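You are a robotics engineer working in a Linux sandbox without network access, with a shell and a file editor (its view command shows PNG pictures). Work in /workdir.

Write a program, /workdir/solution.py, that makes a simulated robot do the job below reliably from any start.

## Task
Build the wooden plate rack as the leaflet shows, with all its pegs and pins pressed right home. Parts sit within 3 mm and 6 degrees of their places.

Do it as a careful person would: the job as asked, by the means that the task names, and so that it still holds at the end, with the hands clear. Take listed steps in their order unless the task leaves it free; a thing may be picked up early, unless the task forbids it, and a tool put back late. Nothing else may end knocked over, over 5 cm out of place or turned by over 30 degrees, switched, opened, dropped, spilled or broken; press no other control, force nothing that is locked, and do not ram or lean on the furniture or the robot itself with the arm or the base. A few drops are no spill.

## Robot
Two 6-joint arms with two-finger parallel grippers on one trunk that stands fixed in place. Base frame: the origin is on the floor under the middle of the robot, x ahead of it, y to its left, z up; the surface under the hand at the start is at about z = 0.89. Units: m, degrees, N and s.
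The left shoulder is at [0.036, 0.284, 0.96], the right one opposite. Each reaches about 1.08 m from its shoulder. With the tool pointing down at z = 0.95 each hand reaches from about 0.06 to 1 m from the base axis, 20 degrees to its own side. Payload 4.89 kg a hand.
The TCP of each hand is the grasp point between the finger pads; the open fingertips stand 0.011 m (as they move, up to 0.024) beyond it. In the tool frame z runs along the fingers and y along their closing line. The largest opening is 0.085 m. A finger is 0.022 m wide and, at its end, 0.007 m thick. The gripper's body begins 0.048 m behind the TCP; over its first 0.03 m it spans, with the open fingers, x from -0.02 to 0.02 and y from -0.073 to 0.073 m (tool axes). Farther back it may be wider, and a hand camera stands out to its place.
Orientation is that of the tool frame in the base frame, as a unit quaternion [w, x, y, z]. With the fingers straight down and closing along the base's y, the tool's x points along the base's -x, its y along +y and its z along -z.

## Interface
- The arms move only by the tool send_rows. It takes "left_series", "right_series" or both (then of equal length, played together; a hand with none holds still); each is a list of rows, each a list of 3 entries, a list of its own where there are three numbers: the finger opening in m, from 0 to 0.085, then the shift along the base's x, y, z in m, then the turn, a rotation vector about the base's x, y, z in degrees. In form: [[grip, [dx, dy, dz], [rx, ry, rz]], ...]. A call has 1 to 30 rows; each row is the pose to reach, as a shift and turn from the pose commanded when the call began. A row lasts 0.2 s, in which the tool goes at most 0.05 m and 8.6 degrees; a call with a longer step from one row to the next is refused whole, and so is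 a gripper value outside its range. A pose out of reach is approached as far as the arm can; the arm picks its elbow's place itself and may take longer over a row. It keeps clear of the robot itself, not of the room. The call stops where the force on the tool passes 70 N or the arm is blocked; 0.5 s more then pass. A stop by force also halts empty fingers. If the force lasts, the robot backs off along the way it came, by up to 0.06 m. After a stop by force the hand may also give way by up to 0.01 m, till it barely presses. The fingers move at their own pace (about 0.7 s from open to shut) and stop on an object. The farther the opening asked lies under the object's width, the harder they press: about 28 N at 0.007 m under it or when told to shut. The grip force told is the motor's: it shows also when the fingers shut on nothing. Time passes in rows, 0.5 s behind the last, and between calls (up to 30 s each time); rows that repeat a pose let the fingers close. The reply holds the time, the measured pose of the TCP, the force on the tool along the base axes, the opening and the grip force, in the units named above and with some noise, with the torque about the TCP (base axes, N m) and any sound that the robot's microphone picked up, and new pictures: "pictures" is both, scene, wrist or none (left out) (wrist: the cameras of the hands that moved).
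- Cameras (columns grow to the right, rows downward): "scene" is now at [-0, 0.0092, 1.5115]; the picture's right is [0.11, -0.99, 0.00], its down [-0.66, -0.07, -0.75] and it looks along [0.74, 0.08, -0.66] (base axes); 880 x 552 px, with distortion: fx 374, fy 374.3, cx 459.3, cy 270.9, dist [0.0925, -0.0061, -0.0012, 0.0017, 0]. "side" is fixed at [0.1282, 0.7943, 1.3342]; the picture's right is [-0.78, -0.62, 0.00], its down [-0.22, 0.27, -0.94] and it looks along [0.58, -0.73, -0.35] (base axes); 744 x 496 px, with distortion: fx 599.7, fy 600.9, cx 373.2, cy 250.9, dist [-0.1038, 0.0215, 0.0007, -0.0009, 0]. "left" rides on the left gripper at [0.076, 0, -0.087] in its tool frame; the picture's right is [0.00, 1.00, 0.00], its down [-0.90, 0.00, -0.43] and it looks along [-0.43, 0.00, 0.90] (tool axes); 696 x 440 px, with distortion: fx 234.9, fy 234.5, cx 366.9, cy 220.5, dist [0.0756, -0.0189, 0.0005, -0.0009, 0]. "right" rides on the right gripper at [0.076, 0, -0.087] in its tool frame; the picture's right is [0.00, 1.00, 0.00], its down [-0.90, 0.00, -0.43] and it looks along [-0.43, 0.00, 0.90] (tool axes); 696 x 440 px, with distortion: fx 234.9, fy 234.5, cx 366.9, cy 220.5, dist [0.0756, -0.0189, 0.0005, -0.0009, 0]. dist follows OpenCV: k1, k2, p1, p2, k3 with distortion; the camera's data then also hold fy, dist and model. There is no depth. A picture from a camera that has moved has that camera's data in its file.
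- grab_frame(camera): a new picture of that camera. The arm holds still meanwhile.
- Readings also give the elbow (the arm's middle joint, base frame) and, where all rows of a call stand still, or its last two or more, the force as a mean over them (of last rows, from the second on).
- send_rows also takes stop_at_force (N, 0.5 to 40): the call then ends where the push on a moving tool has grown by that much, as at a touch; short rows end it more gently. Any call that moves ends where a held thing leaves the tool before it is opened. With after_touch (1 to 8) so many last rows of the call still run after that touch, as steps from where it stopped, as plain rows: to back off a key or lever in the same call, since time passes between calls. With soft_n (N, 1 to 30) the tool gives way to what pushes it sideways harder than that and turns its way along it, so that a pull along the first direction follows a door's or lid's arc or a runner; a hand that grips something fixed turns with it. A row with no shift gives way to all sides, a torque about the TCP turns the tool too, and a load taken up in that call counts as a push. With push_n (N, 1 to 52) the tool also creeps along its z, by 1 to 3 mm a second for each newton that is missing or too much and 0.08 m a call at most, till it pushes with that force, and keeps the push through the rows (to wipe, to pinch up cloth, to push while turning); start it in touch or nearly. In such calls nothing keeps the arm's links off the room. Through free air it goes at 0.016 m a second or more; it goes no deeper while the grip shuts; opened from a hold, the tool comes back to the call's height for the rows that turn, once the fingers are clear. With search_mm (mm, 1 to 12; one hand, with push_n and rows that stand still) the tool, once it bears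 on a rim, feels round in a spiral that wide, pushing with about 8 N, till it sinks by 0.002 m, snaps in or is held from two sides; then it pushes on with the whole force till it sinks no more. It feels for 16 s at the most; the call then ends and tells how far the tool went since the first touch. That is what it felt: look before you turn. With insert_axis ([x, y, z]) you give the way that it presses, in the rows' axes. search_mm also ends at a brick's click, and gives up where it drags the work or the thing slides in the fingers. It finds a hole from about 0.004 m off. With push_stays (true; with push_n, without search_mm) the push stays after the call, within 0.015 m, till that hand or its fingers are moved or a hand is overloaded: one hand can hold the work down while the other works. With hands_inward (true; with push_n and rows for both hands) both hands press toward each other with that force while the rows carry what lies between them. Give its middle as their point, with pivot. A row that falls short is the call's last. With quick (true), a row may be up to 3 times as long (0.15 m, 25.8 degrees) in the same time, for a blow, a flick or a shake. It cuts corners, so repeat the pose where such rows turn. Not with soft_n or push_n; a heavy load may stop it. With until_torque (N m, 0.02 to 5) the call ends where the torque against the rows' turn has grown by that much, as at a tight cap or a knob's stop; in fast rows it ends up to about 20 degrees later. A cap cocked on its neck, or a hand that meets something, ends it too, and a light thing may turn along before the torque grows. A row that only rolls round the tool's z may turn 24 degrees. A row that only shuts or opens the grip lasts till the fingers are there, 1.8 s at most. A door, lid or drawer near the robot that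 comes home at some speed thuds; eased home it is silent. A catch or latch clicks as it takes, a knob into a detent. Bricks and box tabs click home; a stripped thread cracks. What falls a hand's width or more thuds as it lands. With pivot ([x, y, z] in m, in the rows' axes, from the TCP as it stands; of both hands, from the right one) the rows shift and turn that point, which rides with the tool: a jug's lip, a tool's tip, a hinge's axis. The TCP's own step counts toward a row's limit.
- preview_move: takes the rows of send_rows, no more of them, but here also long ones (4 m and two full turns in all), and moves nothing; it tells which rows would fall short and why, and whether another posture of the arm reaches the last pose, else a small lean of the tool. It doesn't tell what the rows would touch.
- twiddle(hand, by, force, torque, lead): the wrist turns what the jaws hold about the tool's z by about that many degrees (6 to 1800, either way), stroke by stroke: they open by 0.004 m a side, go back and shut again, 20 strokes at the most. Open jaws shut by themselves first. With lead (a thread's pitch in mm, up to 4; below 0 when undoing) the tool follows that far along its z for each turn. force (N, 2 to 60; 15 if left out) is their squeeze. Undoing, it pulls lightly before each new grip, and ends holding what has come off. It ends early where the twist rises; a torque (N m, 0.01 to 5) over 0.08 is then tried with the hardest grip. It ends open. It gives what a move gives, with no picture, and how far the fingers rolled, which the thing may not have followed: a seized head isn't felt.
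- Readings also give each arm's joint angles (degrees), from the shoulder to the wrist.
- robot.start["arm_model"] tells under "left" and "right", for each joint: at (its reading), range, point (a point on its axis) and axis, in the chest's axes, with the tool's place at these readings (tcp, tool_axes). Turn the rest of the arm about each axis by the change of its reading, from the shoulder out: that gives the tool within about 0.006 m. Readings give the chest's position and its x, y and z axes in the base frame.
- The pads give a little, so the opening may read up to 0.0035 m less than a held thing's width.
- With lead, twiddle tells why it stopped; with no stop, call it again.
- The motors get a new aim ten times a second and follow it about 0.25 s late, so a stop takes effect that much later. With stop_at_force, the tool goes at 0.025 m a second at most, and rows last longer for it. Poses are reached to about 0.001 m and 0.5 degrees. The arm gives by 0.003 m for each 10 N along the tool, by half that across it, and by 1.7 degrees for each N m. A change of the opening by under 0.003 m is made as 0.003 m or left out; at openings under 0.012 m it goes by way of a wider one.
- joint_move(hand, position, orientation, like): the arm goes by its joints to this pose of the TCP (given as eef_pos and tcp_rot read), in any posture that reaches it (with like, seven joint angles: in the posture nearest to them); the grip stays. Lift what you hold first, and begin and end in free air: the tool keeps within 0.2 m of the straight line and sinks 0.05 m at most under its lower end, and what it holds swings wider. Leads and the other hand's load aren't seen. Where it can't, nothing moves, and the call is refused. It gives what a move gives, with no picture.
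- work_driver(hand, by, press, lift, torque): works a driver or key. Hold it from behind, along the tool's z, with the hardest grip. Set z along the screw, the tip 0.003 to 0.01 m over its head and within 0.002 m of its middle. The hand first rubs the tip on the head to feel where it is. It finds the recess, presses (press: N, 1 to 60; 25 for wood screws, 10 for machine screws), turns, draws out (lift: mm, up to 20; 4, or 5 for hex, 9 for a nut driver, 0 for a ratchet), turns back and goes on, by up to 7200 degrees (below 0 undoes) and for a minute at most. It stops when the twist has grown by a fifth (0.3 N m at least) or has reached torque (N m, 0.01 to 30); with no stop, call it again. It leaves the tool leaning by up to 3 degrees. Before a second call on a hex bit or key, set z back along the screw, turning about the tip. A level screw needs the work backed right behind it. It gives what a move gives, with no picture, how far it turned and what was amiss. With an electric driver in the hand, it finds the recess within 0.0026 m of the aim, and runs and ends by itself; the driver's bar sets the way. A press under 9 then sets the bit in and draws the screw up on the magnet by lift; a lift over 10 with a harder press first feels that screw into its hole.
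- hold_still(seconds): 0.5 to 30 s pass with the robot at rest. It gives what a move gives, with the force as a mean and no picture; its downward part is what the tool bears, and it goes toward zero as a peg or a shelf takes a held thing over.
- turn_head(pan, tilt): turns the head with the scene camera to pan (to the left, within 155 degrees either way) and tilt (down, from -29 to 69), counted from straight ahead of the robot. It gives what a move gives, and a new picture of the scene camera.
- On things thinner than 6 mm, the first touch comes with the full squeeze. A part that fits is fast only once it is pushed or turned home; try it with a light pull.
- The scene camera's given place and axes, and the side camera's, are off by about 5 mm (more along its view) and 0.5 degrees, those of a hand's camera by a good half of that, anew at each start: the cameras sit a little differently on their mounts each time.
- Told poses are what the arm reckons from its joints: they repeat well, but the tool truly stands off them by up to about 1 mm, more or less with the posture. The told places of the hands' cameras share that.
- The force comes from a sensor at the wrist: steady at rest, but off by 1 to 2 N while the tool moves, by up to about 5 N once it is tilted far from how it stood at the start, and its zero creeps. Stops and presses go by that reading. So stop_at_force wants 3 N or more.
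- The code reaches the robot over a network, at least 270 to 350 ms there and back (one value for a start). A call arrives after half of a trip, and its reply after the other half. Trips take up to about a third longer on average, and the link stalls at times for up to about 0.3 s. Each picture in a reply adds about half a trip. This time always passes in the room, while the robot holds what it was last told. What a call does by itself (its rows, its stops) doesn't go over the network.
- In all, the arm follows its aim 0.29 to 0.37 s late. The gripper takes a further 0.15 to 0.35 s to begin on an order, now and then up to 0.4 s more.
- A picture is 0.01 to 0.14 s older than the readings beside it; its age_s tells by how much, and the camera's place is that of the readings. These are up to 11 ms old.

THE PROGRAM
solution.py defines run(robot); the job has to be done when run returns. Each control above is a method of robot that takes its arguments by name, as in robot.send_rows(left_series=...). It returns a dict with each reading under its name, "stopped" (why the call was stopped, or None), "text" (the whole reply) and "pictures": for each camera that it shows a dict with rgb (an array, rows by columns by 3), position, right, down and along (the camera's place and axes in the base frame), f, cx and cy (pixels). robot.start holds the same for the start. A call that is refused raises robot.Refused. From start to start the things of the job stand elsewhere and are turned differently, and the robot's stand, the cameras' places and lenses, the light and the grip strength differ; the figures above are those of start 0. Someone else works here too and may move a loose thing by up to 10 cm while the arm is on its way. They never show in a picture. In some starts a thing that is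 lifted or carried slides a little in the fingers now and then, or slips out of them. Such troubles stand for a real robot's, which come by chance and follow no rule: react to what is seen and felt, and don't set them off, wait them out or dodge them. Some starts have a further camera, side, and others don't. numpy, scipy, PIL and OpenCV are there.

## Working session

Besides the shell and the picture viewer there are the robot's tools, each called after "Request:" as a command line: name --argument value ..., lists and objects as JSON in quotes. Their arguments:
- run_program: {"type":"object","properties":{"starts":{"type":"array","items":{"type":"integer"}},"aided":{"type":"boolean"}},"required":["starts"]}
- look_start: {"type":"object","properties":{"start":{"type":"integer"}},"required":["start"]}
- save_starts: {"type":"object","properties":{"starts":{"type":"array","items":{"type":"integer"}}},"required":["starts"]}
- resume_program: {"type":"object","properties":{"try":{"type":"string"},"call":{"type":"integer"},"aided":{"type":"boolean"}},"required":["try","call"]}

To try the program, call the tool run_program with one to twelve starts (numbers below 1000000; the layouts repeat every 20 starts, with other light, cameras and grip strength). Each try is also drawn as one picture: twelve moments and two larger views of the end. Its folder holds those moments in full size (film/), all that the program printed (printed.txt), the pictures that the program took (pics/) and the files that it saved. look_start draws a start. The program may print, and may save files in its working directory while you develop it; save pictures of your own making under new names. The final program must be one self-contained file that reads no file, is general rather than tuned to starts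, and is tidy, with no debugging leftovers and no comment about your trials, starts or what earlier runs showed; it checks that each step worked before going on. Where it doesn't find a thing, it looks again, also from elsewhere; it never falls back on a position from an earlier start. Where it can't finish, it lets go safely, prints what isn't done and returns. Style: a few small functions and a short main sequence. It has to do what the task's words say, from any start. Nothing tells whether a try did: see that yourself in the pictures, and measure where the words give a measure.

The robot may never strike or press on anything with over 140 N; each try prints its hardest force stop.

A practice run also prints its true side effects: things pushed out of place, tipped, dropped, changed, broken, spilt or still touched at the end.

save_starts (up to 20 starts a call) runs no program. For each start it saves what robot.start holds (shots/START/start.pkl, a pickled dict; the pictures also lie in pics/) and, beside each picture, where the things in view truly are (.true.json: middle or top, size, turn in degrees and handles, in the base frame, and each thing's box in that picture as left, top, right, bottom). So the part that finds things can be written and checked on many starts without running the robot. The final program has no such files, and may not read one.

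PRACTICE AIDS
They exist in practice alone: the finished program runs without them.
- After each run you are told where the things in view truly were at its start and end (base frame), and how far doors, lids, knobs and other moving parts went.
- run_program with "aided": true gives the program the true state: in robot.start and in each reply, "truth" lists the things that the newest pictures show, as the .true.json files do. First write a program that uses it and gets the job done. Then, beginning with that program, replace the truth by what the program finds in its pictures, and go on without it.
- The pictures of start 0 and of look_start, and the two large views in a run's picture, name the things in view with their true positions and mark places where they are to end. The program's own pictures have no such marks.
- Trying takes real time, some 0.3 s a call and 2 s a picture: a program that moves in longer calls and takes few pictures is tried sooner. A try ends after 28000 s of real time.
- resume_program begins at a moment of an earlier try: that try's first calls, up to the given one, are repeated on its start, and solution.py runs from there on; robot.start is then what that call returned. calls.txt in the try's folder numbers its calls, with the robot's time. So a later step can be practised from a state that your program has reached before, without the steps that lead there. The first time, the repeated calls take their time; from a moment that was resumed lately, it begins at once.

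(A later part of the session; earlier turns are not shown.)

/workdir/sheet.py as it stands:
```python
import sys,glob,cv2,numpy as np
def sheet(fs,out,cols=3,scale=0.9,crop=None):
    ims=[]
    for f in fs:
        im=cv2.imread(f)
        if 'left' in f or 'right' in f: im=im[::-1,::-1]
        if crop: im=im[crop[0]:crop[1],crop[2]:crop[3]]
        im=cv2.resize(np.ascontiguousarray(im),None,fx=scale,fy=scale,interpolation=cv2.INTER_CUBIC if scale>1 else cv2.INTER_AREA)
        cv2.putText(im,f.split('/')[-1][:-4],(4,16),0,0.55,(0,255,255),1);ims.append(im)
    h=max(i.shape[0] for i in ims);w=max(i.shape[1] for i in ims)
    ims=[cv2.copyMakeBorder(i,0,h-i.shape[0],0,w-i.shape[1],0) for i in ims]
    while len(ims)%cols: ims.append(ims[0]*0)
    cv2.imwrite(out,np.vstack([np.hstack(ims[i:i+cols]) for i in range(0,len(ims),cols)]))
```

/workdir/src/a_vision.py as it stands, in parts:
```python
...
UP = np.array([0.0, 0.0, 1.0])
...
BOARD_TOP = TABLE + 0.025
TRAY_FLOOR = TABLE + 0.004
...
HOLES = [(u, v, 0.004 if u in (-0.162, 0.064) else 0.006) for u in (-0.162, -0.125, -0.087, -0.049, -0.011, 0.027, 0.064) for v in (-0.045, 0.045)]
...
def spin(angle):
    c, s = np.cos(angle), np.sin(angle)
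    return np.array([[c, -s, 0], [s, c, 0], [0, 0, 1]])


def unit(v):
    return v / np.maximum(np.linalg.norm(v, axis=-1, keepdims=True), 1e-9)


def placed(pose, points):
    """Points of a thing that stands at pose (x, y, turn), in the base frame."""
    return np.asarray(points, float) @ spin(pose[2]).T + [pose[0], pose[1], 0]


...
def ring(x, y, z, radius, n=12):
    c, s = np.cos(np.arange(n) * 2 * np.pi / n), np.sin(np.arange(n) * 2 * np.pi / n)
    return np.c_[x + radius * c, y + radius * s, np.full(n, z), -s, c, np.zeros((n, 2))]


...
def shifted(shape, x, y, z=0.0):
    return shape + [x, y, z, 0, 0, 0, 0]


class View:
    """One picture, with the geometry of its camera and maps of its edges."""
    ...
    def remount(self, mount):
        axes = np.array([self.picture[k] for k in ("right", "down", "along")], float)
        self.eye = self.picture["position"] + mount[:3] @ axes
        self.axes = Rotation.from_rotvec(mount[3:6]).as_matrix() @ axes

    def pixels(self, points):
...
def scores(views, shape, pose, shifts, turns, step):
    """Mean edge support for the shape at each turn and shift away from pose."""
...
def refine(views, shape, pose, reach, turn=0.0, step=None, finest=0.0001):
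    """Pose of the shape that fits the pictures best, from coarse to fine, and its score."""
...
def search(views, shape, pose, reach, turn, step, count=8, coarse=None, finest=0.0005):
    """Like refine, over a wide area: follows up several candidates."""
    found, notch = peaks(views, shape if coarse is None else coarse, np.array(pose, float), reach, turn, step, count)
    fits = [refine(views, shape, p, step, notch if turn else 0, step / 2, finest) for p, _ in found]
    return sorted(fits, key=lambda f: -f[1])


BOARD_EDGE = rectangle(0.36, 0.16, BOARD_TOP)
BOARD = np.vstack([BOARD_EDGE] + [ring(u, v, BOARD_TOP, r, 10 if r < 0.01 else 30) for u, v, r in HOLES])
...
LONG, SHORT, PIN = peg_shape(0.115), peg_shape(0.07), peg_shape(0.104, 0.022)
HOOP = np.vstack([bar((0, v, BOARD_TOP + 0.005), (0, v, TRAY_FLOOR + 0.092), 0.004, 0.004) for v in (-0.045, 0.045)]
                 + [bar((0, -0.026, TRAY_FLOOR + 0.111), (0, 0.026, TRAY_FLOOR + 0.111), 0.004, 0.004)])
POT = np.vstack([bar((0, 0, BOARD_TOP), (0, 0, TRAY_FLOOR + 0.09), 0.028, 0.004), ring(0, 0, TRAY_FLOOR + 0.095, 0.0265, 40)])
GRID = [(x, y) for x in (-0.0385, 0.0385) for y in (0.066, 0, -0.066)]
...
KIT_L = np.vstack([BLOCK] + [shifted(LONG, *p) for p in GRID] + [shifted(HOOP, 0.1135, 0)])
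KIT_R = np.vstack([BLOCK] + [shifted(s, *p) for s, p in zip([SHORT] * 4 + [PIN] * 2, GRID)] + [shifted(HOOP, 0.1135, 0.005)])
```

```bash
cd /workdir; sed -e 's/the force on the tool changed.*tool got//' -e 's/ T \[[^]]*\]//' runs/005_start1/printed.txt | head -100; python3 -c "
from sheet import *
fs=sorted(glob.glob('runs/005_start1/pics/*t.png'));print(len(fs))
sheet(fs[10+18:10+24]+fs[10+30:],'v/a.png',6,0.85,(20,380,170,530))"
```

```text
calib [15, 16, 15, 15] [-2.86 -1.89  3.92] [ 0.05 -0.34 -0.13] [503.9  94.1] -16.04 [0.08 0.19]
calib [15, 16, 14, 15] [1.07 3.04 5.36] [0.17 0.09 0.05] [505.34  94.77] -16.2 [0.06 0.15]
PART [468.9 373.5] -11.6 0.44
at pos [469.  373.7 997. ] F [-0.6  0.4  0.9] w 0.0401 0.0 None [] 61.5
grip pos [468.9 373.7 997.1] F [-0.4  0.8  1.1] w 0.0119 38.4 None [] 63.4
BOARD [-0.42 -0.42] -0.12 0.31 e -0.06
over [397.5 172.7] 1018.1 pos [ 397.8  173.3 1020.7] F [-0.5  0.2  0.4] w 0.0119 38.8 None [] 73.5
search pos [ 398.2  172.5 1003.5] F [-0.2 -0.6 -0.6] w 0.0119 39.2 stopped in row 3 (left hand): it sank and bears again, or is held from two sides; the commanded pose is now the measured one ['the left tool went since the first touch: [0.0, -0.0007, -0.008]'] 78.5
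after pos [ 398.2  172.5 1003.5] F [-0.5 -0.3 -0.9] w 0.0119 39.0 None [] 80.1
touch pos [ 398.4  172.2 1039.3] F [-0.7 -0.5  0.8] w 0.0 27.3 stopped in row 7 (left hand):  ['heard: snap'] 88.1
press pos [ 399.7  171.4 1037.3] F [-0.9 -0.4 37.8] w 0.0 29.0 None [] 90.8
after pos [ 399.8  171.5 1037.3] F [-1.  -0.2 38.1] w 0.0 28.5 None [] 92.4
PART [481.5 438. ] -11.6 0.45
at pos [481.9 438.2 996.8] F [-0.6 -0.3  0.6] w 0.0405 0.0 None [] 105.6
grip pos [482.  438.1 996.9] F [-0.7  0.1  0.6] w 0.0119 38.9 None [] 107.6
BOARD [-0.25 -0.67] -0.08 0.3 e 0.43
over [374.3  85.4] 1017.9 pos [ 374.7   85.7 1019.9] F [-0.4 -0.2  0.3] w 0.0119 38.9 None [] 118.7
search pos [ 371.2   88.7 1005.2] F [ 0.7 -0.7  1.9] w 0.0119 38.9 stopped in row 3 (left hand): it sank and bears again, or is held from two sides; the commanded pose is now the measured one ['the left tool went since the first touch: [-0.0033, 0.0032, -0.0128]'] 133.5
after pos [ 371.3   88.7 1005.2] F [ 0.  -0.7  0.5] w 0.0119 38.4 None [] 135.1
touch pos [ 375.    85.  1041.9] F [-0.8 -0.1  1.3] w 0.0 28.0 stopped in row 6 (left hand):  [] 142.6
press pos [ 376.7   83.9 1037.2] F [-0.8  0.9 40.4] w 0.0 28.7 None ['heard: snap'] 145.4
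after pos [ 376.7   83.9 1037.2] F [-0.6  0.6 40.4] w 0.0 29.0 None [] 146.9
PART [494.5 502.7] -11.6 0.45
at pos [494.4 502.3 996.6] F [-0.3 -0.5  0.8] w 0.0401 0.0 None [] 160.7
grip pos [494.3 502.6 996.7] F [-0.4  0.4  0.2] w 0.0119 39.1 None [] 162.6
BOARD [-0.33  0.17] 0.04 0.32 e -0.19
over [434.6 165.3] 1017.7 pos [ 435.   165.  1019.8] F [-0.8  0.2  0.4] w 0.0119 38.8 None [] 173.3
search pos [ 435.2  161.5 1001.1] F [-0.7  0.1  2. ] w 0.0119 39.0 stopped in row 3 (left hand): it sank and bears again, or is held from two sides; the commanded pose is now the measured one ['the left tool went since the first touch: [0.0001, -0.0033, -0.0165]', 'heard: snap'] 183.5
after pos [ 435.2  161.5 1001.1] F [-0.6 -0.3  0.6] w 0.0119 38.8 None [] 185.1
touch pos [ 435.   165.5 1038. ] F [-0.6  0.   2.5] w 0.0 27.4 stopped in row 7 (left hand):  [] 192.8
press pos [ 436.7  164.4 1037.2] F [-1.3  0.4 39.5] w 0.0 29.3 None [] 195.5
after pos [ 436.8  164.4 1037.2] F [-1.1  0.5 39.3] w 0.0 29.1 None [] 197.1
PART [630.2 408. ] -11.0 0.3
at pos [ 629.8  407.9 1000.5] F [-0.2  0.1  0.7] w 0.0394 0.1 None [] 211.8
grip pos [ 629.8  408.  1000.6] F [-0.4 -0.1  1.1] w 0.0071 38.3 None [] 213.7
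BOARD [-0.25  0.08] 0.04 0.47 e -0.06
over [349.5 139.9] 1021.6 pos [ 349.3  139.6 1023.9] F [-0.1  0.   0.1] w 0.0071 38.7 None [] 224.9
step pos [ 349.1  139.7 1020.6] F [-0.3  0.2  0.1] w 0.0071 39.5 None [] 226.9
step pos [ 349.4  139.8 1017.3] F [-0.2  0.2 -0.2] w 0.0071 38.9 None [] 228.5
step pos [ 349.1  139.8 1015.2] F [-0.4  0.4  0.2] w 0.0071 38.6 None [] 230.0
step pos [ 349.2  139.9 1011.9] F [-0.8 -0.1  0. ] w 0.0071 38.6 None [] 231.6
step pos [ 349.2  139.9 1008.7] F [-0.4  0.4 -0.6] w 0.0071 38.7 None [] 233.2
step pos [ 349.5  139.8 1005.8] F [-0.3  0.1  0.2] w 0.0071 38.8 None [] 234.7
step pos [ 349.7  139.3 1005.6] F [-1.2 -1.5  7. ] w 0.0071 38.6 None [] 236.3
step pos [ 350.7  139.1 1005.6] F [-1.1  0.6 14.3] w 0.0071 38.5 None [] 237.8
step pos [ 351.   138.9 1005.5] F [-0.3  1.4 19.3] w 0.0071 38.5 None [] 239.5
relax pos [ 349.6  139.3 1005.7] F [ 0.1  0.  -0.3] w 0.0071 37.5 None [] 241.0
touch pos [ 350.1  139.3 1036.8] F [-0.5  0.1  1.6] w 0.0 31.4 stopped in row 7 (left hand):  [] 248.8
press pos [ 351.9  139.3 1036.2] F [ 0.1  2.3 39.7] w 0.0 29.0 None [] 251.6
after pos [ 351.8  139.3 1036.2] F [-0.2  2.4 39.5] w 0.0 28.9 None [] 253.1
PART [ 507.4 -135.2] 0.0 0.5
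at pos [ 507.3 -134.9  952.3] F [1.2 0.2 0.2] w 0.0405 0.0 None [] 269.9
grip pos [ 507.3 -134.9  952.2] F [1.2 0.2 0.5] w 0.0119 38.7 None [] 271.9
BOARD [ 0.25 -0.08] 0.0 0.38 e -0.07
over [505.9 140.3] 973.2 pos [506.4 140.6 974.9] F [0.6 0.4 0.3] w 0.0119 39.1 None [] 282.5
step pos [506.5 140.6 972. ] F [0.7 0.5 0.6] w 0.0119 39.0 None [] 284.5
step pos [506.2 140.8 971.7] F [0.  0.1 6.1] w 0.0119 39.1 None [] 286.0
step pos [506.1 141.3 967. ] F [-0.6  1.3  4.1] w 0.0119 39.0 None [] 287.6
step pos [505.6 141.1 963.9] F [0.  2.  3.4] w 0.0119 38.4 None [] 289.1
step pos [505.8 141.1 962.6] F [-0.7  0.   6.8] w 0.0119 38.9 None [] 290.7
step pos [505.7 140.9 961.6] F [-0.3  1.1 10.9] w 0.0119 38.6 None [] 292.2
step pos [505.8 141.3 957.6] F [-0.3  0.2 10.1] w 0.0119 38.9 None ['heard: snap'] 293.8
step pos [505.8 141.2 956.8] F [-0.8  1.4 13.1] w 0.0119 38.7 None [] 295.3
step pos [505.8 141.4 956.6] F [-1.4 -1.1 18.6] w 0.0119 38.9 None [] 296.9
relax pos [505.8 141.3 956.6] F [1.1 3.  0.8] w 0.0119 38.8 None [] 298.4
touch pos [506.2 140.1 992.4] F [1.3 0.  1.3] w 0.0 27.1 stopped in row 6 (right hand):  [] 306.1
press pos [507.2 141.5 991.5] F [ 0.2 -0.4 40.7] w 0.0 29.4 None [] 308.8
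after pos [507.2 141.4 991.5] F [ 0.1 -0.3 40.4] w 0.0 28.8 None [] 310.4
PART [ 658.7 -196.2] 0.2 0.34
at pos [ 658.2 -195.8 1001.6] F [0.9 0.5 0.1] w 0.0401 0.0 None [] 325.0
grip pos [ 658.1 -195.9 1001.6] F [ 1.2  0.1 -0.1] w 0.0075 38.4 None [] 327.1
BOARD [-0.08 -0.33] 0.04 0.46 e 0.35
over [565.4  76.5] 1022.6 pos [ 565.7   76.3 1024.5] F [ 0.7  0.2 -0.6] w 0.0071 38.9 None [] 337.8
search pos [ 565.    77.8 1004.3] F [-1.7 -3.2  8.3] w 0.0071 38.5 None ['the right tool went since the first touch: [-0.0001, 0.0012, -0.002]'] 357.1
after pos [ 565.1   77.8 1004.3] F [-1.3 -2.9  7.8] w 0.0071 38.4 None [] 358.6
touch pos [ 565.6   76.6 1036.3] F [ 0.7 -0.7  0.9] w 0.0 31.5 stopped in row 7 (right hand):  [] 366.7
press pos [ 566.5   76.3 1035.1] F [-1.1 -4.8 39.1] w 0.0 28.7 None [] 369.4
after pos [ 566.5   76.3 1035.1] F [-1.3 -4.7 39.3] w 0.0 29.1 None [] 371.0
PART [ 646.  -331.8] 0.0 0.48
at pos [ 646.3 -332.1  976.9] F [ 0.6 -0.3 -0.1] w 0.0853 0.1 None [] 385.1
grip pos [ 646.2 -332.   977.3] F [0.3 0.7 0. ] w 0.0541 39.2 None [] 387.6
BOARD [-0.17 -0.5 ] 0.16 0.25 e 0.2
over [637.3  91. ] 998.3 pos [ 637.8   91.2 1000.7] F [ 0.2 -0.4 -1.4] w 0.0541 38.6 None [] 398.9
step pos [637.9  91.3 997.4] F [ 0.2  0.3 -0.9] w 0.0541 38.4 None [] 400.9
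step pos [637.2  91.9 994.2] F [ 0.   1.5 -1.1] w 0.0541 38.5 None [] 402.5
step pos [637.4  92.3 990.9] F [-1.4  2.  -1.3] w 0.0541 38.9 None [] 404.1
step pos [637.2  92.  988.9] F [-1.1  2.3 -0.6] w 0.0541 38.2 None [] 405.6
step pos [637.   92.  985.5] F [-0.9  3.  -0.4] w 0.0541 38.8 None [] 407.2
step pos [636.9  91.8 982.5] F [-0.5  2.6 -0.3] w 0.0541 39.0 None [] 408.7
step pos [637.1  92.  982.5] F [-3.1  1.2  5.2] w 0.0541 38.7 None [] 410.2
step pos [636.6  91.9 982.3] F [-2.5  2.2 10.4] w 0.0541 38.7 None [] 411.8
step pos [636.7  91.9 982.2] F [-5.   1.4 16.9] w 0.0541 38.5 None [] 413.3
relax pos [637.2  91.8 982.5] F [-1.6  3.1  2. ] w 0.0541 38.4 None [] 414.8
PART [ 584.1 -201.4] 0.0 0.49
at pos [ 583.9 -201.8  981.6] F [ 0.4  0.3 -0.2] w 0.0405 0.0 None [] 433.1
grip pos [ 583.9 -201.7  981.7] F [ 0.3  0.7 -0.1] w 0.0177 38.7 None [] 435.1
BOARD [-0.42 -0.33] -0.08 0.28 e -0.22
over [587.8  15.3] 1002.7 pos [ 587.8   14.8 1005.1] F [-0.3  0.4 -1. ] w 0.0177 39.1 None [] 445.1
step pos [ 587.9   15.  1001.9] F [-0.3  0.1 -0.7] w 0.0177 38.7 None [] 447.1
step pos [ 588.2   15.1 1001.5] F [-0.1  0.7  3.7] w 0.0177 39.0 None [] 448.7
58
```

View /workdir/v/a.png

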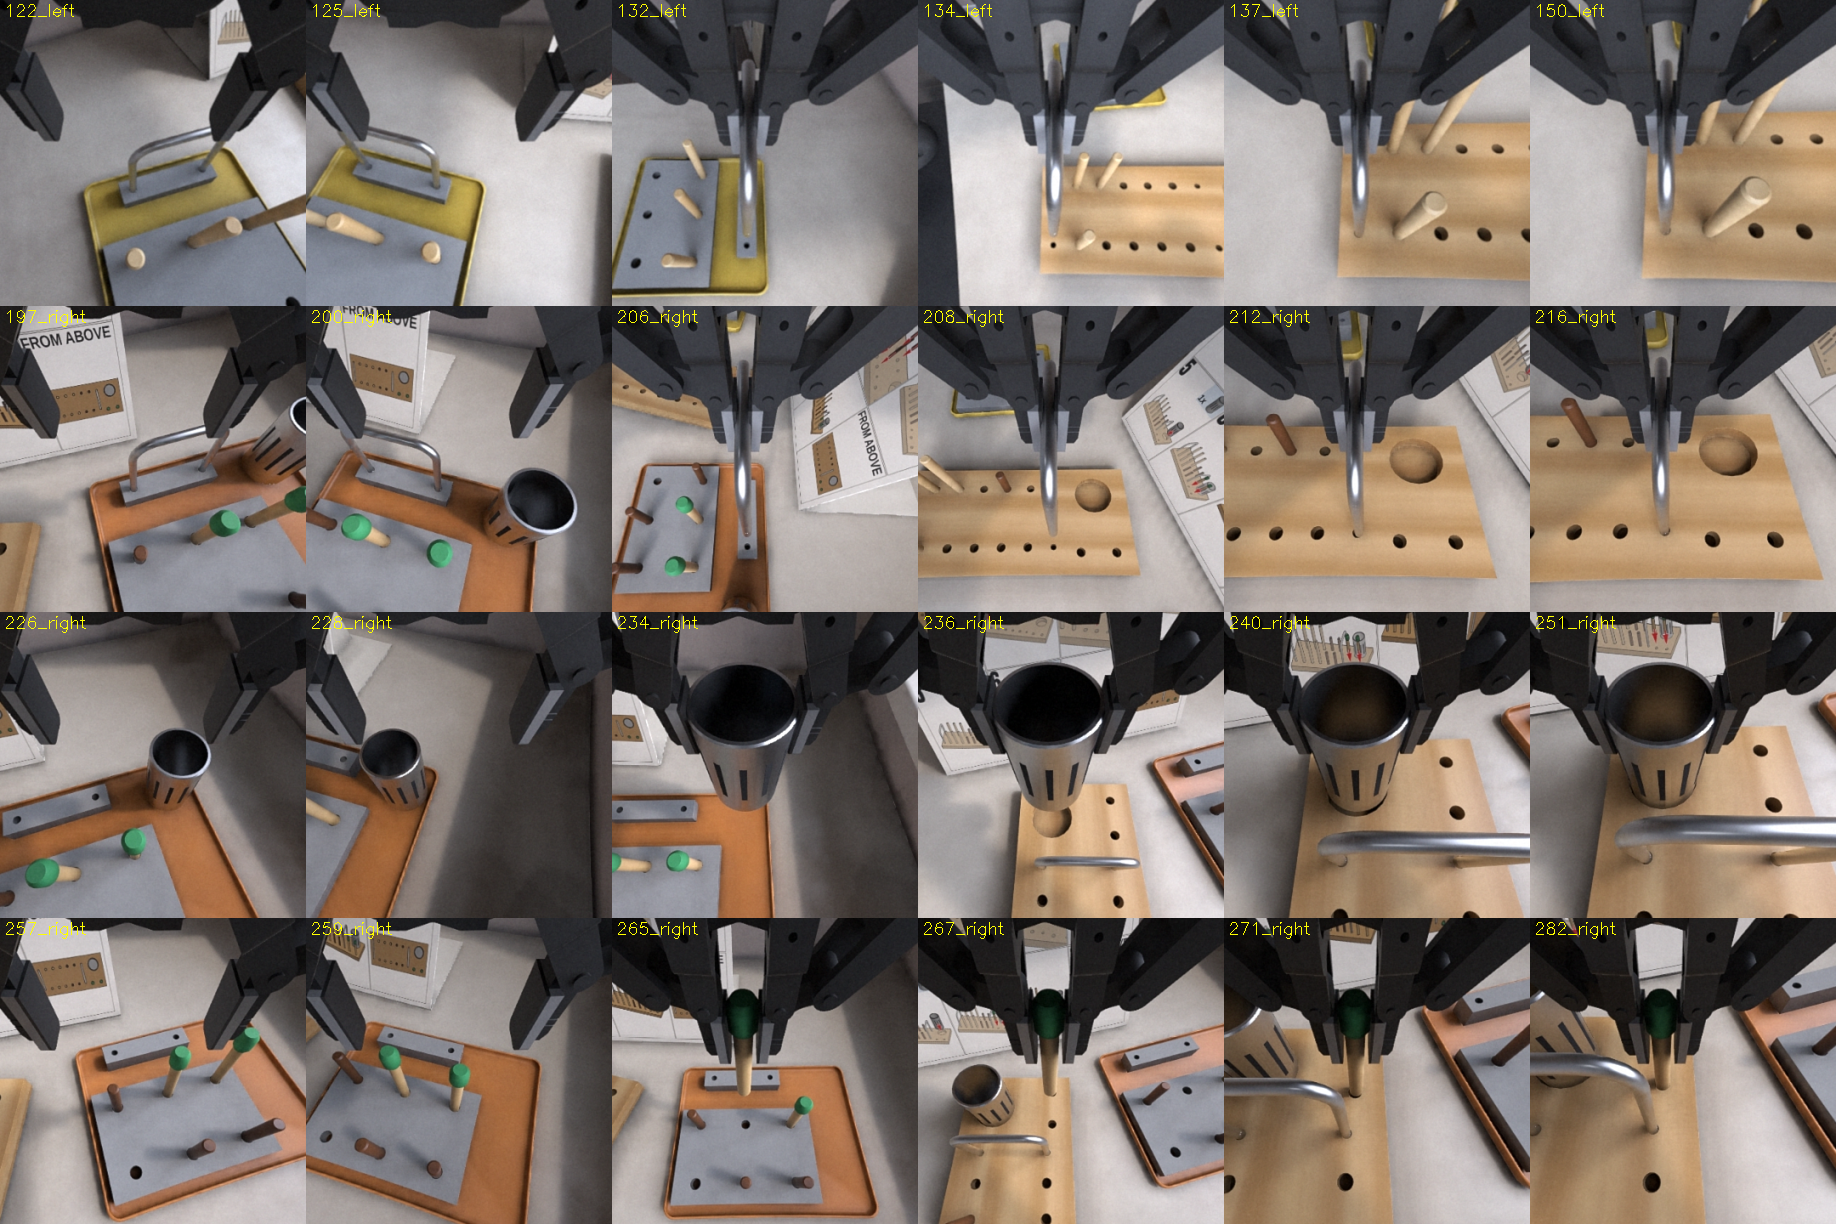

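```bash
cd /workdir; cat > src/b_hand.py <<'E'


class Trouble(Exception):
    """A step did not work out."""


def pointing_down(yaw, lean=0.0):
    """Tool axes with the fingers down, the camera on the near side at yaw 0; lean tips the fingers forward."""
    return Rotation.from_euler("ZY", [yaw, np.pi - lean]).as_matrix()


def facing(yaw):
    """Of a yaw and its opposite, the one that keeps the hand's camera on the robot's side."""
    return (yaw + np.pi / 2) % np.pi - np.pi / 2


def fingertip(opening):
    return 0.0232 - 0.0122 * (opening / 0.085) ** 2.4


def gripper_hulls(opening):
    """Convex pieces that cover the gripper, in tool axes."""
    pad, tip = opening / 2 - 0.0005, fingertip(opening) + 0.002
    finger = [(0.012, pad, tip), (0.012, pad + 0.009, tip), (0.012, pad, tip - 0.04), (0.014, pad + 0.016, tip - 0.03)]
    links = [(0.018, pad + 0.002, tip - 0.045), (0.014, pad + 0.03, tip - 0.045), (0.021, 0.006, -0.075), (0.021, 0.075, -0.075)]
    hulls = [[(a * x, b * y, z) for x, y, z in piece for a in (-1, 1)] for piece in (finger, links) for b in (-1, 1)]
    hulls.append([(x, y, z) for y in (-0.035, 0.035) for x, z in ((-0.02, -0.06), (0.021, -0.06), (0.038, -0.078), (0, -0.08))])
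    return [np.array(h) for h in hulls]


class Hand:
    def __init__(self, robot, side):
        self.robot, self.side, self.mount, self.grip = robot, side, np.zeros(6), 0.085
        self.shoulder = np.add(robot.start["arm_model"][side]["point"][0], robot.start["chest position"])
        self.note(robot.start)

    def note(self, reply):
        self.reply, self.stopped = reply, reply["stopped"]
        self.at, self.force = np.array(reply[self.side + "_eef_pos"]), np.array(reply[self.side + "_ft_force"])
        self.axes = Rotation.from_quat(np.roll(reply[self.side + "_tcp_rot"], -1)).as_matrix()
        self.opening = reply[self.side + "_gripper_width"]
        self.yaw = np.arctan2(-self.axes[0, 1], self.axes[1, 1])
        if self.stopped or 'heard' in reply['text']: log('   note', self.side, (self.stopped or '')[:110], [l for l in reply['text'].split('\n') if l.startswith(('heard', 'the '))], mm(self.at), self.opening, reply['time_s'])  #DEV

    def room(self, place):
        """How much farther out than this place the hand could go, pointing down."""
        rise = place[2] + 0.242 - self.shoulder[2]
        return np.hypot(np.sqrt(0.817 ** 2 - rise ** 2) + 0.1, 0.138) - np.linalg.norm((place - self.shoulder)[:2])

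    def within_reach(self, place):
        place = np.array(place, float)
        return place + min(0, self.room(place) - 0.015) * unit((place - self.shoulder) * [1, 1, 0])

    def send(self, rows, **options):
        """Plays rows of (shift, turn) from the present pose, in as many calls as they need."""
        for i in range(0, len(rows), 20):
            shift, turn = rows[i - 1] if i else (0, np.eye(3))
            series = [[self.grip, (s - shift).tolist(), Rotation.from_matrix(t @ turn.T).as_rotvec(degrees=True).tolist()]
                      for s, t in rows[i:i + 20]]
            self.note(self.robot.send_rows(**{self.side + "_series": series}, **options))
            if self.stopped:
                break

    def move(self, *places, yaw=None, grip=None, step=0.04, rest=1, **options):
        """Goes through the places in straight lines, turning to yaw on the longest level leg."""
        self.grip = self.grip if grip is None else grip
        path = np.array([self.at, *(places or [self.at])], float) - self.at
        legs = np.diff(path, axis=0)
        level = np.argmax(np.linalg.norm(legs[:, :2], axis=1) + 0.001 * path[1:, 2])
        turn = 0 if yaw is None else yaw - self.yaw
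        upright = np.zeros(3) if yaw is None else Rotation.from_matrix(pointing_down(self.yaw) @ self.axes.T).as_rotvec()
        rows = []
        for i, leg in enumerate(legs):
            n = int(np.ceil(max(0.1, np.linalg.norm(leg) / step, (abs(turn) + np.linalg.norm(upright)) / 0.14 * (i == level))))
            for f in np.arange(1, n + 1) / n:
                done = np.clip(i + f - level, 0, 1)
                rows.append((path[i] + f * leg, spin(done * turn) @ Rotation.from_rotvec(done * upright).as_matrix()))
        self.send(rows + rows[-1:] * rest, **options)

    def travel(self, place, height, **options):
        """Up to the height, across, and down to the place."""
        height = max(height, place[2])
        self.move(self.within_reach([*self.at[:2], max(height, self.at[2])]), self.within_reach([*place[:2], height]), self.within_reach(place), **options)

    def unload(self):
        """Takes back the give of the arm after a push."""
        self.send([(self.force[2] / 2100 * UP, np.eye(3))] * 2)

    def look(self):
        picture = self.robot.grab_frame(camera=self.side)["pictures"][self.side]
        view = View(picture, self.mount, [h @ self.axes.T + self.at for h in gripper_hulls(self.opening)])
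        record(self, view)  #DEV
        return view


def hole_sightings(view, board):
    """Where the picture shows the middle of each hole: rows of the hole's place on the board and its pixel."""
    board, _ = refine([view], BOARD, board, 0.016, 0.06, 0.004, 0.001)
    found = []
    for u, v, radius in HOLES[:16]:
        pose, score = refine([view], ring(0, 0, BOARD_TOP, radius, 24), placed(board, [u, v, 0]), 0.006, finest=0.00007)
        if score > 0.35:
            found.append([u, v, BOARD_TOP, *view.pixels(pose + BOARD_TOP * UP)])
    return np.array(found).reshape(-1, 5)


def fit_mount(views, board):
    """How the camera truly sits on its mount, the board's pose and the remaining error in pixels."""
    def errors(x):
        for view in views:
            view.remount(x[:6])
        gaps = [np.column_stack(v.pixels(placed(x[6:], s[:, :3]))) - s[:, 3:] for v, s in zip(views, seen)]
        return np.r_[np.vstack(gaps).ravel(), x[:3] * 50, x[3:6] * 30]

    x = np.r_[np.zeros(6), board]
    for _ in range(2):
        seen = [hole_sightings(view, x[6:]) for view in views]
        if min(len(s) for s in seen) < 6:
            return x[:6], x[6:], np.inf
        x = least_squares(errors, x, loss="soft_l1", f_scale=0.3, x_scale=0.001).x
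        left = errors(x)[:-6]
    log('calib',[len(s) for s in seen],mm(x[:3]),np.degrees(x[3:6]).round(2),mm(x[6:8]),np.degrees(x[8]).round(2),np.percentile(abs(left),[50,90]).round(2))  #DEV
    return x[:6], x[6:], np.percentile(abs(left), 90)
E
cat > src/0_dev.py <<'E'
import pickle as _pk  #DEV
_REC = []  #DEV
def log(*a): print(*a, flush=True)  #DEV
def mm(v): return (np.asarray(v) * 1e3).round(1).tolist()  #DEV
TAG = ['']  #DEV
def record(hand, view):  #DEV
    _REC.append(dict(tag=TAG[0], side=hand.side, at=hand.at, axes=hand.axes, opening=hand.opening, mount=hand.mount, position=view.picture['position'], t=hand.reply['time_s']))  #DEV
    _pk.dump(_REC, open('rec.pkl', 'wb'))  #DEV
E
cat > src/c_job.py <<'E'


from collections import namedtuple
Kind = namedtuple("Kind", "name shape height width bite opening twist tips push")
LONG_PEG = Kind("long peg", LONG, 0.115, 0.012, 0.012, 0.04, 0, 0.0, 32)
SHORT_PEG = Kind("short peg", SHORT, 0.070, 0.012, 0.012, 0.04, 0, 0.0, 32)
STEEL_HOOP = Kind("hoop", HOOP, 0.1145, 0.008, 0.010, 0.04, np.pi / 2, 0.0, 10)
SPOON_POT = Kind("spoon pot", POT, 0.095, 0.055, 0.012, 0.085, 0, 0.048, 10)
GREEN_PIN = Kind("green-tipped pin", PIN, 0.104, 0.018, 0.016, 0.04, 0, 0.0, 32)
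DEPTH = 0.016
CLEAR = BOARD_TOP - DEPTH + 0.115 + 0.014
PARK = {"left": (0.40, 0.50, 1.2), "right": (0.38, -0.42, 1.2)}
TRAYS = {"left": (-0.077, 0.149, -0.107, 0.107), "right": (-0.077, 0.149, -0.167, 0.107)}


class Job:
    def __init__(self, robot):
        self.robot = robot
        self.hands = {side: Hand(robot, side) for side in PARK}
        self.fitted = []

    def park(self, hand):
        hand.travel(PARK[hand.side], 1.1, yaw=0)

    def survey(self):
        for hand in self.hands.values():
            self.park(hand)
        scene = View(self.robot.turn_head(pan=0, tilt=47)["pictures"]["scene"])
        self.board = search([scene], BOARD, (0.6, 0.03, 0), (0.25, 0.3), np.pi, 0.008, 20, coarse=BOARD[::3], finest=0.001)[0][0]
        self.kits = {side: search([scene], kit, (0.6, y, 0), (0.2, 0.22), 0.4, 0.007, 8, coarse=kit[::4], finest=0.001)[0][0]
                     for side, kit, y in (("left", KIT_L, 0.38), ("right", KIT_R, -0.3))}

    def calibrate(self, hand):
        TAG[0] = 'calib'
        for _ in range(3):
            views = []
            for yaw, z in ((-1.3, 1.08), (0, 1.055), (1.3, 1.08), (0, 1.11)):
                hand.travel([*self.board[:2], z], 1.055, yaw=yaw)
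                views.append(hand.look())
            self.board = search(views[-1:], BOARD, self.board, 0.11, np.pi, 0.006, 10, coarse=BOARD[::3], finest=0.001)[0][0]
            hand.mount, board, error = fit_mount(views, self.board)
            if error < 0.6:
                self.board = board
                return
        raise Trouble("calib")

    def plan(self):
        a, b = sorted((-0.162, 0.064), key=lambda u: self.hands["right"].room(placed(self.board, [u, 0, 1.1])))
        steps = [(LONG_PEG, "left", p, (u, v)) for p, (u, v) in zip([GRID[i] for i in (2, 1, 0, 5, 4, 3)], [(u, v) for u in (-0.125, -0.087, -0.049) for v in (-0.045, 0.045)])]
        steps += [(SHORT_PEG, "right", p, (u, v)) for p, (u, v) in zip(GRID[:4], [(u, v) for u in (-0.011, 0.027) for v in (0.045, -0.045)])]
        steps += [(STEEL_HOOP, "left", (0.1135, 0), (a, 0)), (STEEL_HOOP, "right", (0.1135, 0.005), (b, 0))]
        steps += [(SPOON_POT, "right", (0.1015, -0.13), (0.129, 0.034))]
        steps += [(GREEN_PIN, "right", p, (u, -0.052)) for p, u in zip(GRID[4:], (0.103, 0.153))]
        return steps

    def shortfall(self, board, steps):
        return max(0.012 - self.hands[side].room(placed(board, [*seat, CLEAR + kind.height - kind.bite])) for kind, side, _, seat in steps)

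    def tray_gap(self, board):
        gap = np.inf
        for side, (x0, x1, y0, y1) in TRAYS.items():
            kit = self.kits[side]
            p = (placed(board, BOARD_EDGE[:, :3]) - [*kit[:2], 0]) @ spin(kit[2])
            gap = min(gap, np.max([x0 - p[:, 0], p[:, 0] - x1, y0 - p[:, 1], p[:, 1] - y1], axis=0).min())
        return gap

    def draw_board(self, steps):
        for _ in range(3):
            if self.shortfall(self.board, steps) < 0.004:
                return
            gap = min(0.03, self.tray_gap(self.board)) - 0.002
            shifts = sorted(((x, y, 0) for x in np.arange(0, -0.2, -0.005) for y in np.arange(-0.15, 0.15, 0.005)), key=np.linalg.norm)
            shift = next(np.array(s) for s in shifts if self.shortfall(self.board + s, steps) < -0.005
                         and all(self.tray_gap(self.board + f * np.array(s)) > gap for f in (0.25, 0.5, 0.75, 1)))
            hand = max(self.hands.values(), key=lambda h: h.room(placed(self.board, [0.129, 0.07, 1])))
            self.only(hand)
            wall = placed(self.board, [0.129, 0.0702, BOARD_TOP - 0.011 + fingertip(0.025)])
            hand.travel(wall + 0.12 * UP, 1.06, yaw=facing(self.board[2]), grip=0.032)
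            self.track(hand)
            wall = placed(self.board, [0.129, 0.0702, wall[2]])
            hand.move(wall + 0.03 * UP, yaw=facing(self.board[2]))
            hand.move(wall, stop_at_force=6)
            hand.move(grip=0.0)
            log('drag', hand.side, mm(shift), 'w', hand.opening)
            hand.move(hand.at + shift, step=0.008)
            log(' force', hand.force, hand.reply[hand.side + '_ft_torque'])
            hand.move(grip=0.032)
            self.board = self.board + shift
            hand.travel([*self.board[:2], 1.1], 1.06, yaw=0)
            self.track(hand)

    def only(self, hand):
        for other in self.hands.values():
            if other is not hand and np.linalg.norm(other.at - PARK[other.side]) > 0.02:
                self.park(other)

    def track(self, hand):
        view = hand.look()
        rings = [ring(u, v, BOARD_TOP, r, 16 if r < 0.01 else 30) for u, v, r in HOLES
                 if not any(abs(u - s[0]) < 0.002 and (k is STEEL_HOOP or abs(v - s[1]) < 0.002) for k, s in self.fitted)]
        flat = np.vstack([BOARD_EDGE] + rings)
        whole = np.vstack([flat] + [shifted(k.shape[::2], *s, BOARD_TOP - DEPTH - TRAY_FLOOR) for k, s in self.fitted])
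        fits = search([view], whole, self.board, 0.11, 0.5, 0.006, 6, coarse=whole[::3]) + [refine([view], whole, self.board, 0.004, 0.02, finest=0.0005)]
        best, score = max(fits, key=lambda f: f[1])
        pose, fine = refine([view], flat, best, 0.002, 0.01)
        moved = np.linalg.norm(pose[:2] - self.board[:2]) + 0.15 * abs(pose[2] - self.board[2])
        log('  board', mm(pose[:2] - self.board[:2]), np.degrees(pose[2] - self.board[2]).round(2), '%.2f %.2f' % (score, fine), 'alt %.2f' % max([f[1] for f in fits if np.linalg.norm(f[0][:2] - best[:2]) > 0.01] + [0]), 'MOVED' if moved > 0.005 else '')
        self.board = pose
        return moved

    def pick(self, hand, kind, spot):
        kit = self.kits[hand.side]
        pose = np.array([*placed(kit, [*spot, 0])[:2], kit[2]])
        top = TRAY_FLOOR + kind.height
        for attempt in range(3):
            views, yaw = [], pose[2] + kind.twist
            for turn in (-1.3, 0):
                TAG[0] = 'pick ' + kind.name
                hand.travel([*pose[:2], 1.08], 1.08, yaw=yaw + turn, grip=max(0.06, kind.opening))
                views.append(hand.look())
            found, score = refine(views, kind.shape, pose, 0.03, 0.15 if kind.twist else 0)
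            each = [scores([v], kind.shape, found, np.zeros((1, 3)), [0], 0)[0, 0] for v in views]
            off = np.linalg.norm(found[:2] - pose[:2])
            log(kind.name, mm(found[:2]), np.degrees(found[2]).round(1), 'off', mm(off), np.round(each, 2))
            if min(each) < 0.15:
                found, score = search(views[-1:], kind.shape, pose, 0.12, 0.5 if kind.twist else 0, 0.003)[0]
                log('  WIDE', mm(found[:2]), round(score, 2))
                pose = found
                continue
            pose = found
            break
        else:
            raise Trouble("cannot find " + kind.name)
        if kind is not SPOON_POT:
            kit[:2] += pose[:2] - placed(kit, [*spot, 0])[:2]
        yaw = pose[2] + kind.twist
        hand.move([*pose[:2], top + 0.03], yaw=yaw, grip=kind.opening)
        hand.move([*pose[:2], top - kind.bite], yaw=yaw, step=0.005, stop_at_force=6)
        hand.move(grip=0.0)
        if abs(hand.opening - kind.width) > 0.004:
            raise Trouble("grip failed %f" % hand.opening)
        tip = (np.array([*pose[:2], TRAY_FLOOR]) - hand.at) @ hand.axes * [1, 0, 1]
        hand.move(hand.at + 0.025 * UP, step=0.007, rest=0)
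        hand.move(hand.within_reach([*hand.at[:2], CLEAR + tip[2]]))
        TAG[0] = 'held ' + kind.name
        hand.look()
        return tip

    def insert(self, hand, kind, seat, tip):
        for _ in range(4):
            if abs(hand.opening - kind.width) > 0.004:
                raise Trouble("lost " + kind.name)
            yaw = facing(self.board[2] + kind.twist)
            hand.travel(placed(self.board, [*seat, CLEAR + tip[2]]), 0, yaw=yaw)
            TAG[0] = 'over ' + kind.name
            if self.track(hand) < 0.005:
                break
        if abs(hand.opening - kind.width) > 0.004:
            raise Trouble("lost " + kind.name)
        yaw = self.board[2] + kind.twist + np.pi * round((yaw - self.board[2] - kind.twist) / np.pi)
        rim = placed(self.board, [*seat, BOARD_TOP]) - pointing_down(yaw) @ tip
        hand.move(rim + 0.025 * UP, yaw=yaw, step=0.02)
        hand.move(rim + 0.012 * UP, yaw=yaw, step=0.005, stop_at_force=6)
        TAG[0] = 'near ' + kind.name
        hand.look()
        aim = placed(self.board, [*seat, BOARD_TOP]) - hand.axes @ tip
        hand.move(aim - 0.02 * UP, step=0.003, stop_at_force=9)
        depth = rim[2] - hand.at[2]
        log('  in', mm(depth), 'xy', mm(hand.at[:2] - aim[:2]), hand.force)
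        if depth < 0.003:
            hand.move(aim + 0.002 * UP)
            hand.move(rest=2, push_n=12, search_mm=5)
            depth = rim[2] - hand.at[2]
            log('  SEARCH', mm(depth), 'xy', mm(hand.at[:2] - aim[:2]), hand.force)
            TAG[0] = 'searched ' + kind.name
            hand.look()
            if depth < 0.003:
                raise Trouble("no hole")
        if kind.push > 20:
            hand.move(hand.at - (DEPTH + 0.008 - depth) * UP, step=0.003, stop_at_force=15)
            log('  pushed', mm(rim[2] - hand.at[2]), hand.force)
        hand.unload()
        hand.move(grip=min(0.085, kind.width + 0.016))

    def press(self, hand, kind, seat):
        home = placed(self.board, [*seat, BOARD_TOP - DEPTH + kind.height + fingertip(kind.tips)])
        hand.move([*hand.at[:2], home[2] + 0.022])
        hand.move(home + 0.02 * UP, grip=kind.tips, rest=4)
        hand.move(home - 0.008 * UP, step=0.004, rest=0, stop_at_force=4)
        touch = hand.at[2] - home[2]
        if not hand.stopped:
            raise Trouble("nothing to press")
        hand.move(rest=8, push_n=kind.push)
        proud = hand.at[2] - home[2]
        log('  press', mm(touch), mm(proud), hand.force)
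        hand.unload()
        if proud > 0.002:
            raise Trouble("not home")
        self.fitted.append((kind, seat))


def run(robot):
    job = Job(robot)
    try:
        job.survey()
        for side in ("right", "left"):
            job.only(job.hands[side])
            job.calibrate(job.hands[side])
        steps = job.plan()
        job.draw_board(steps)
        for kind, side, spot, seat in steps:
            hand = job.hands[side]
            job.only(hand)
            tip = job.pick(hand, kind, spot)
            job.insert(hand, kind, seat, tip)
            job.press(hand, kind, seat)
        log('DONE')
    except Trouble as e:
        log('TROUBLE', e)
        robot.hold_still(seconds=3)
        robot.grab_frame(camera='scene')
        for hand in job.hands.values():
            hand.look()
    for hand in job.hands.values():
        job.park(hand)
    robot.grab_frame(camera='scene')
E
cat > build.sh <<'E'
#!/bin/bash
cd /workdir; cat src/0_dev.py src/a_vision.py src/b_hand.py src/c_job.py > solution.py; python3 -c "import solution"
E
chmod +x build.sh; ./build.sh
```

```text
(no output)
```

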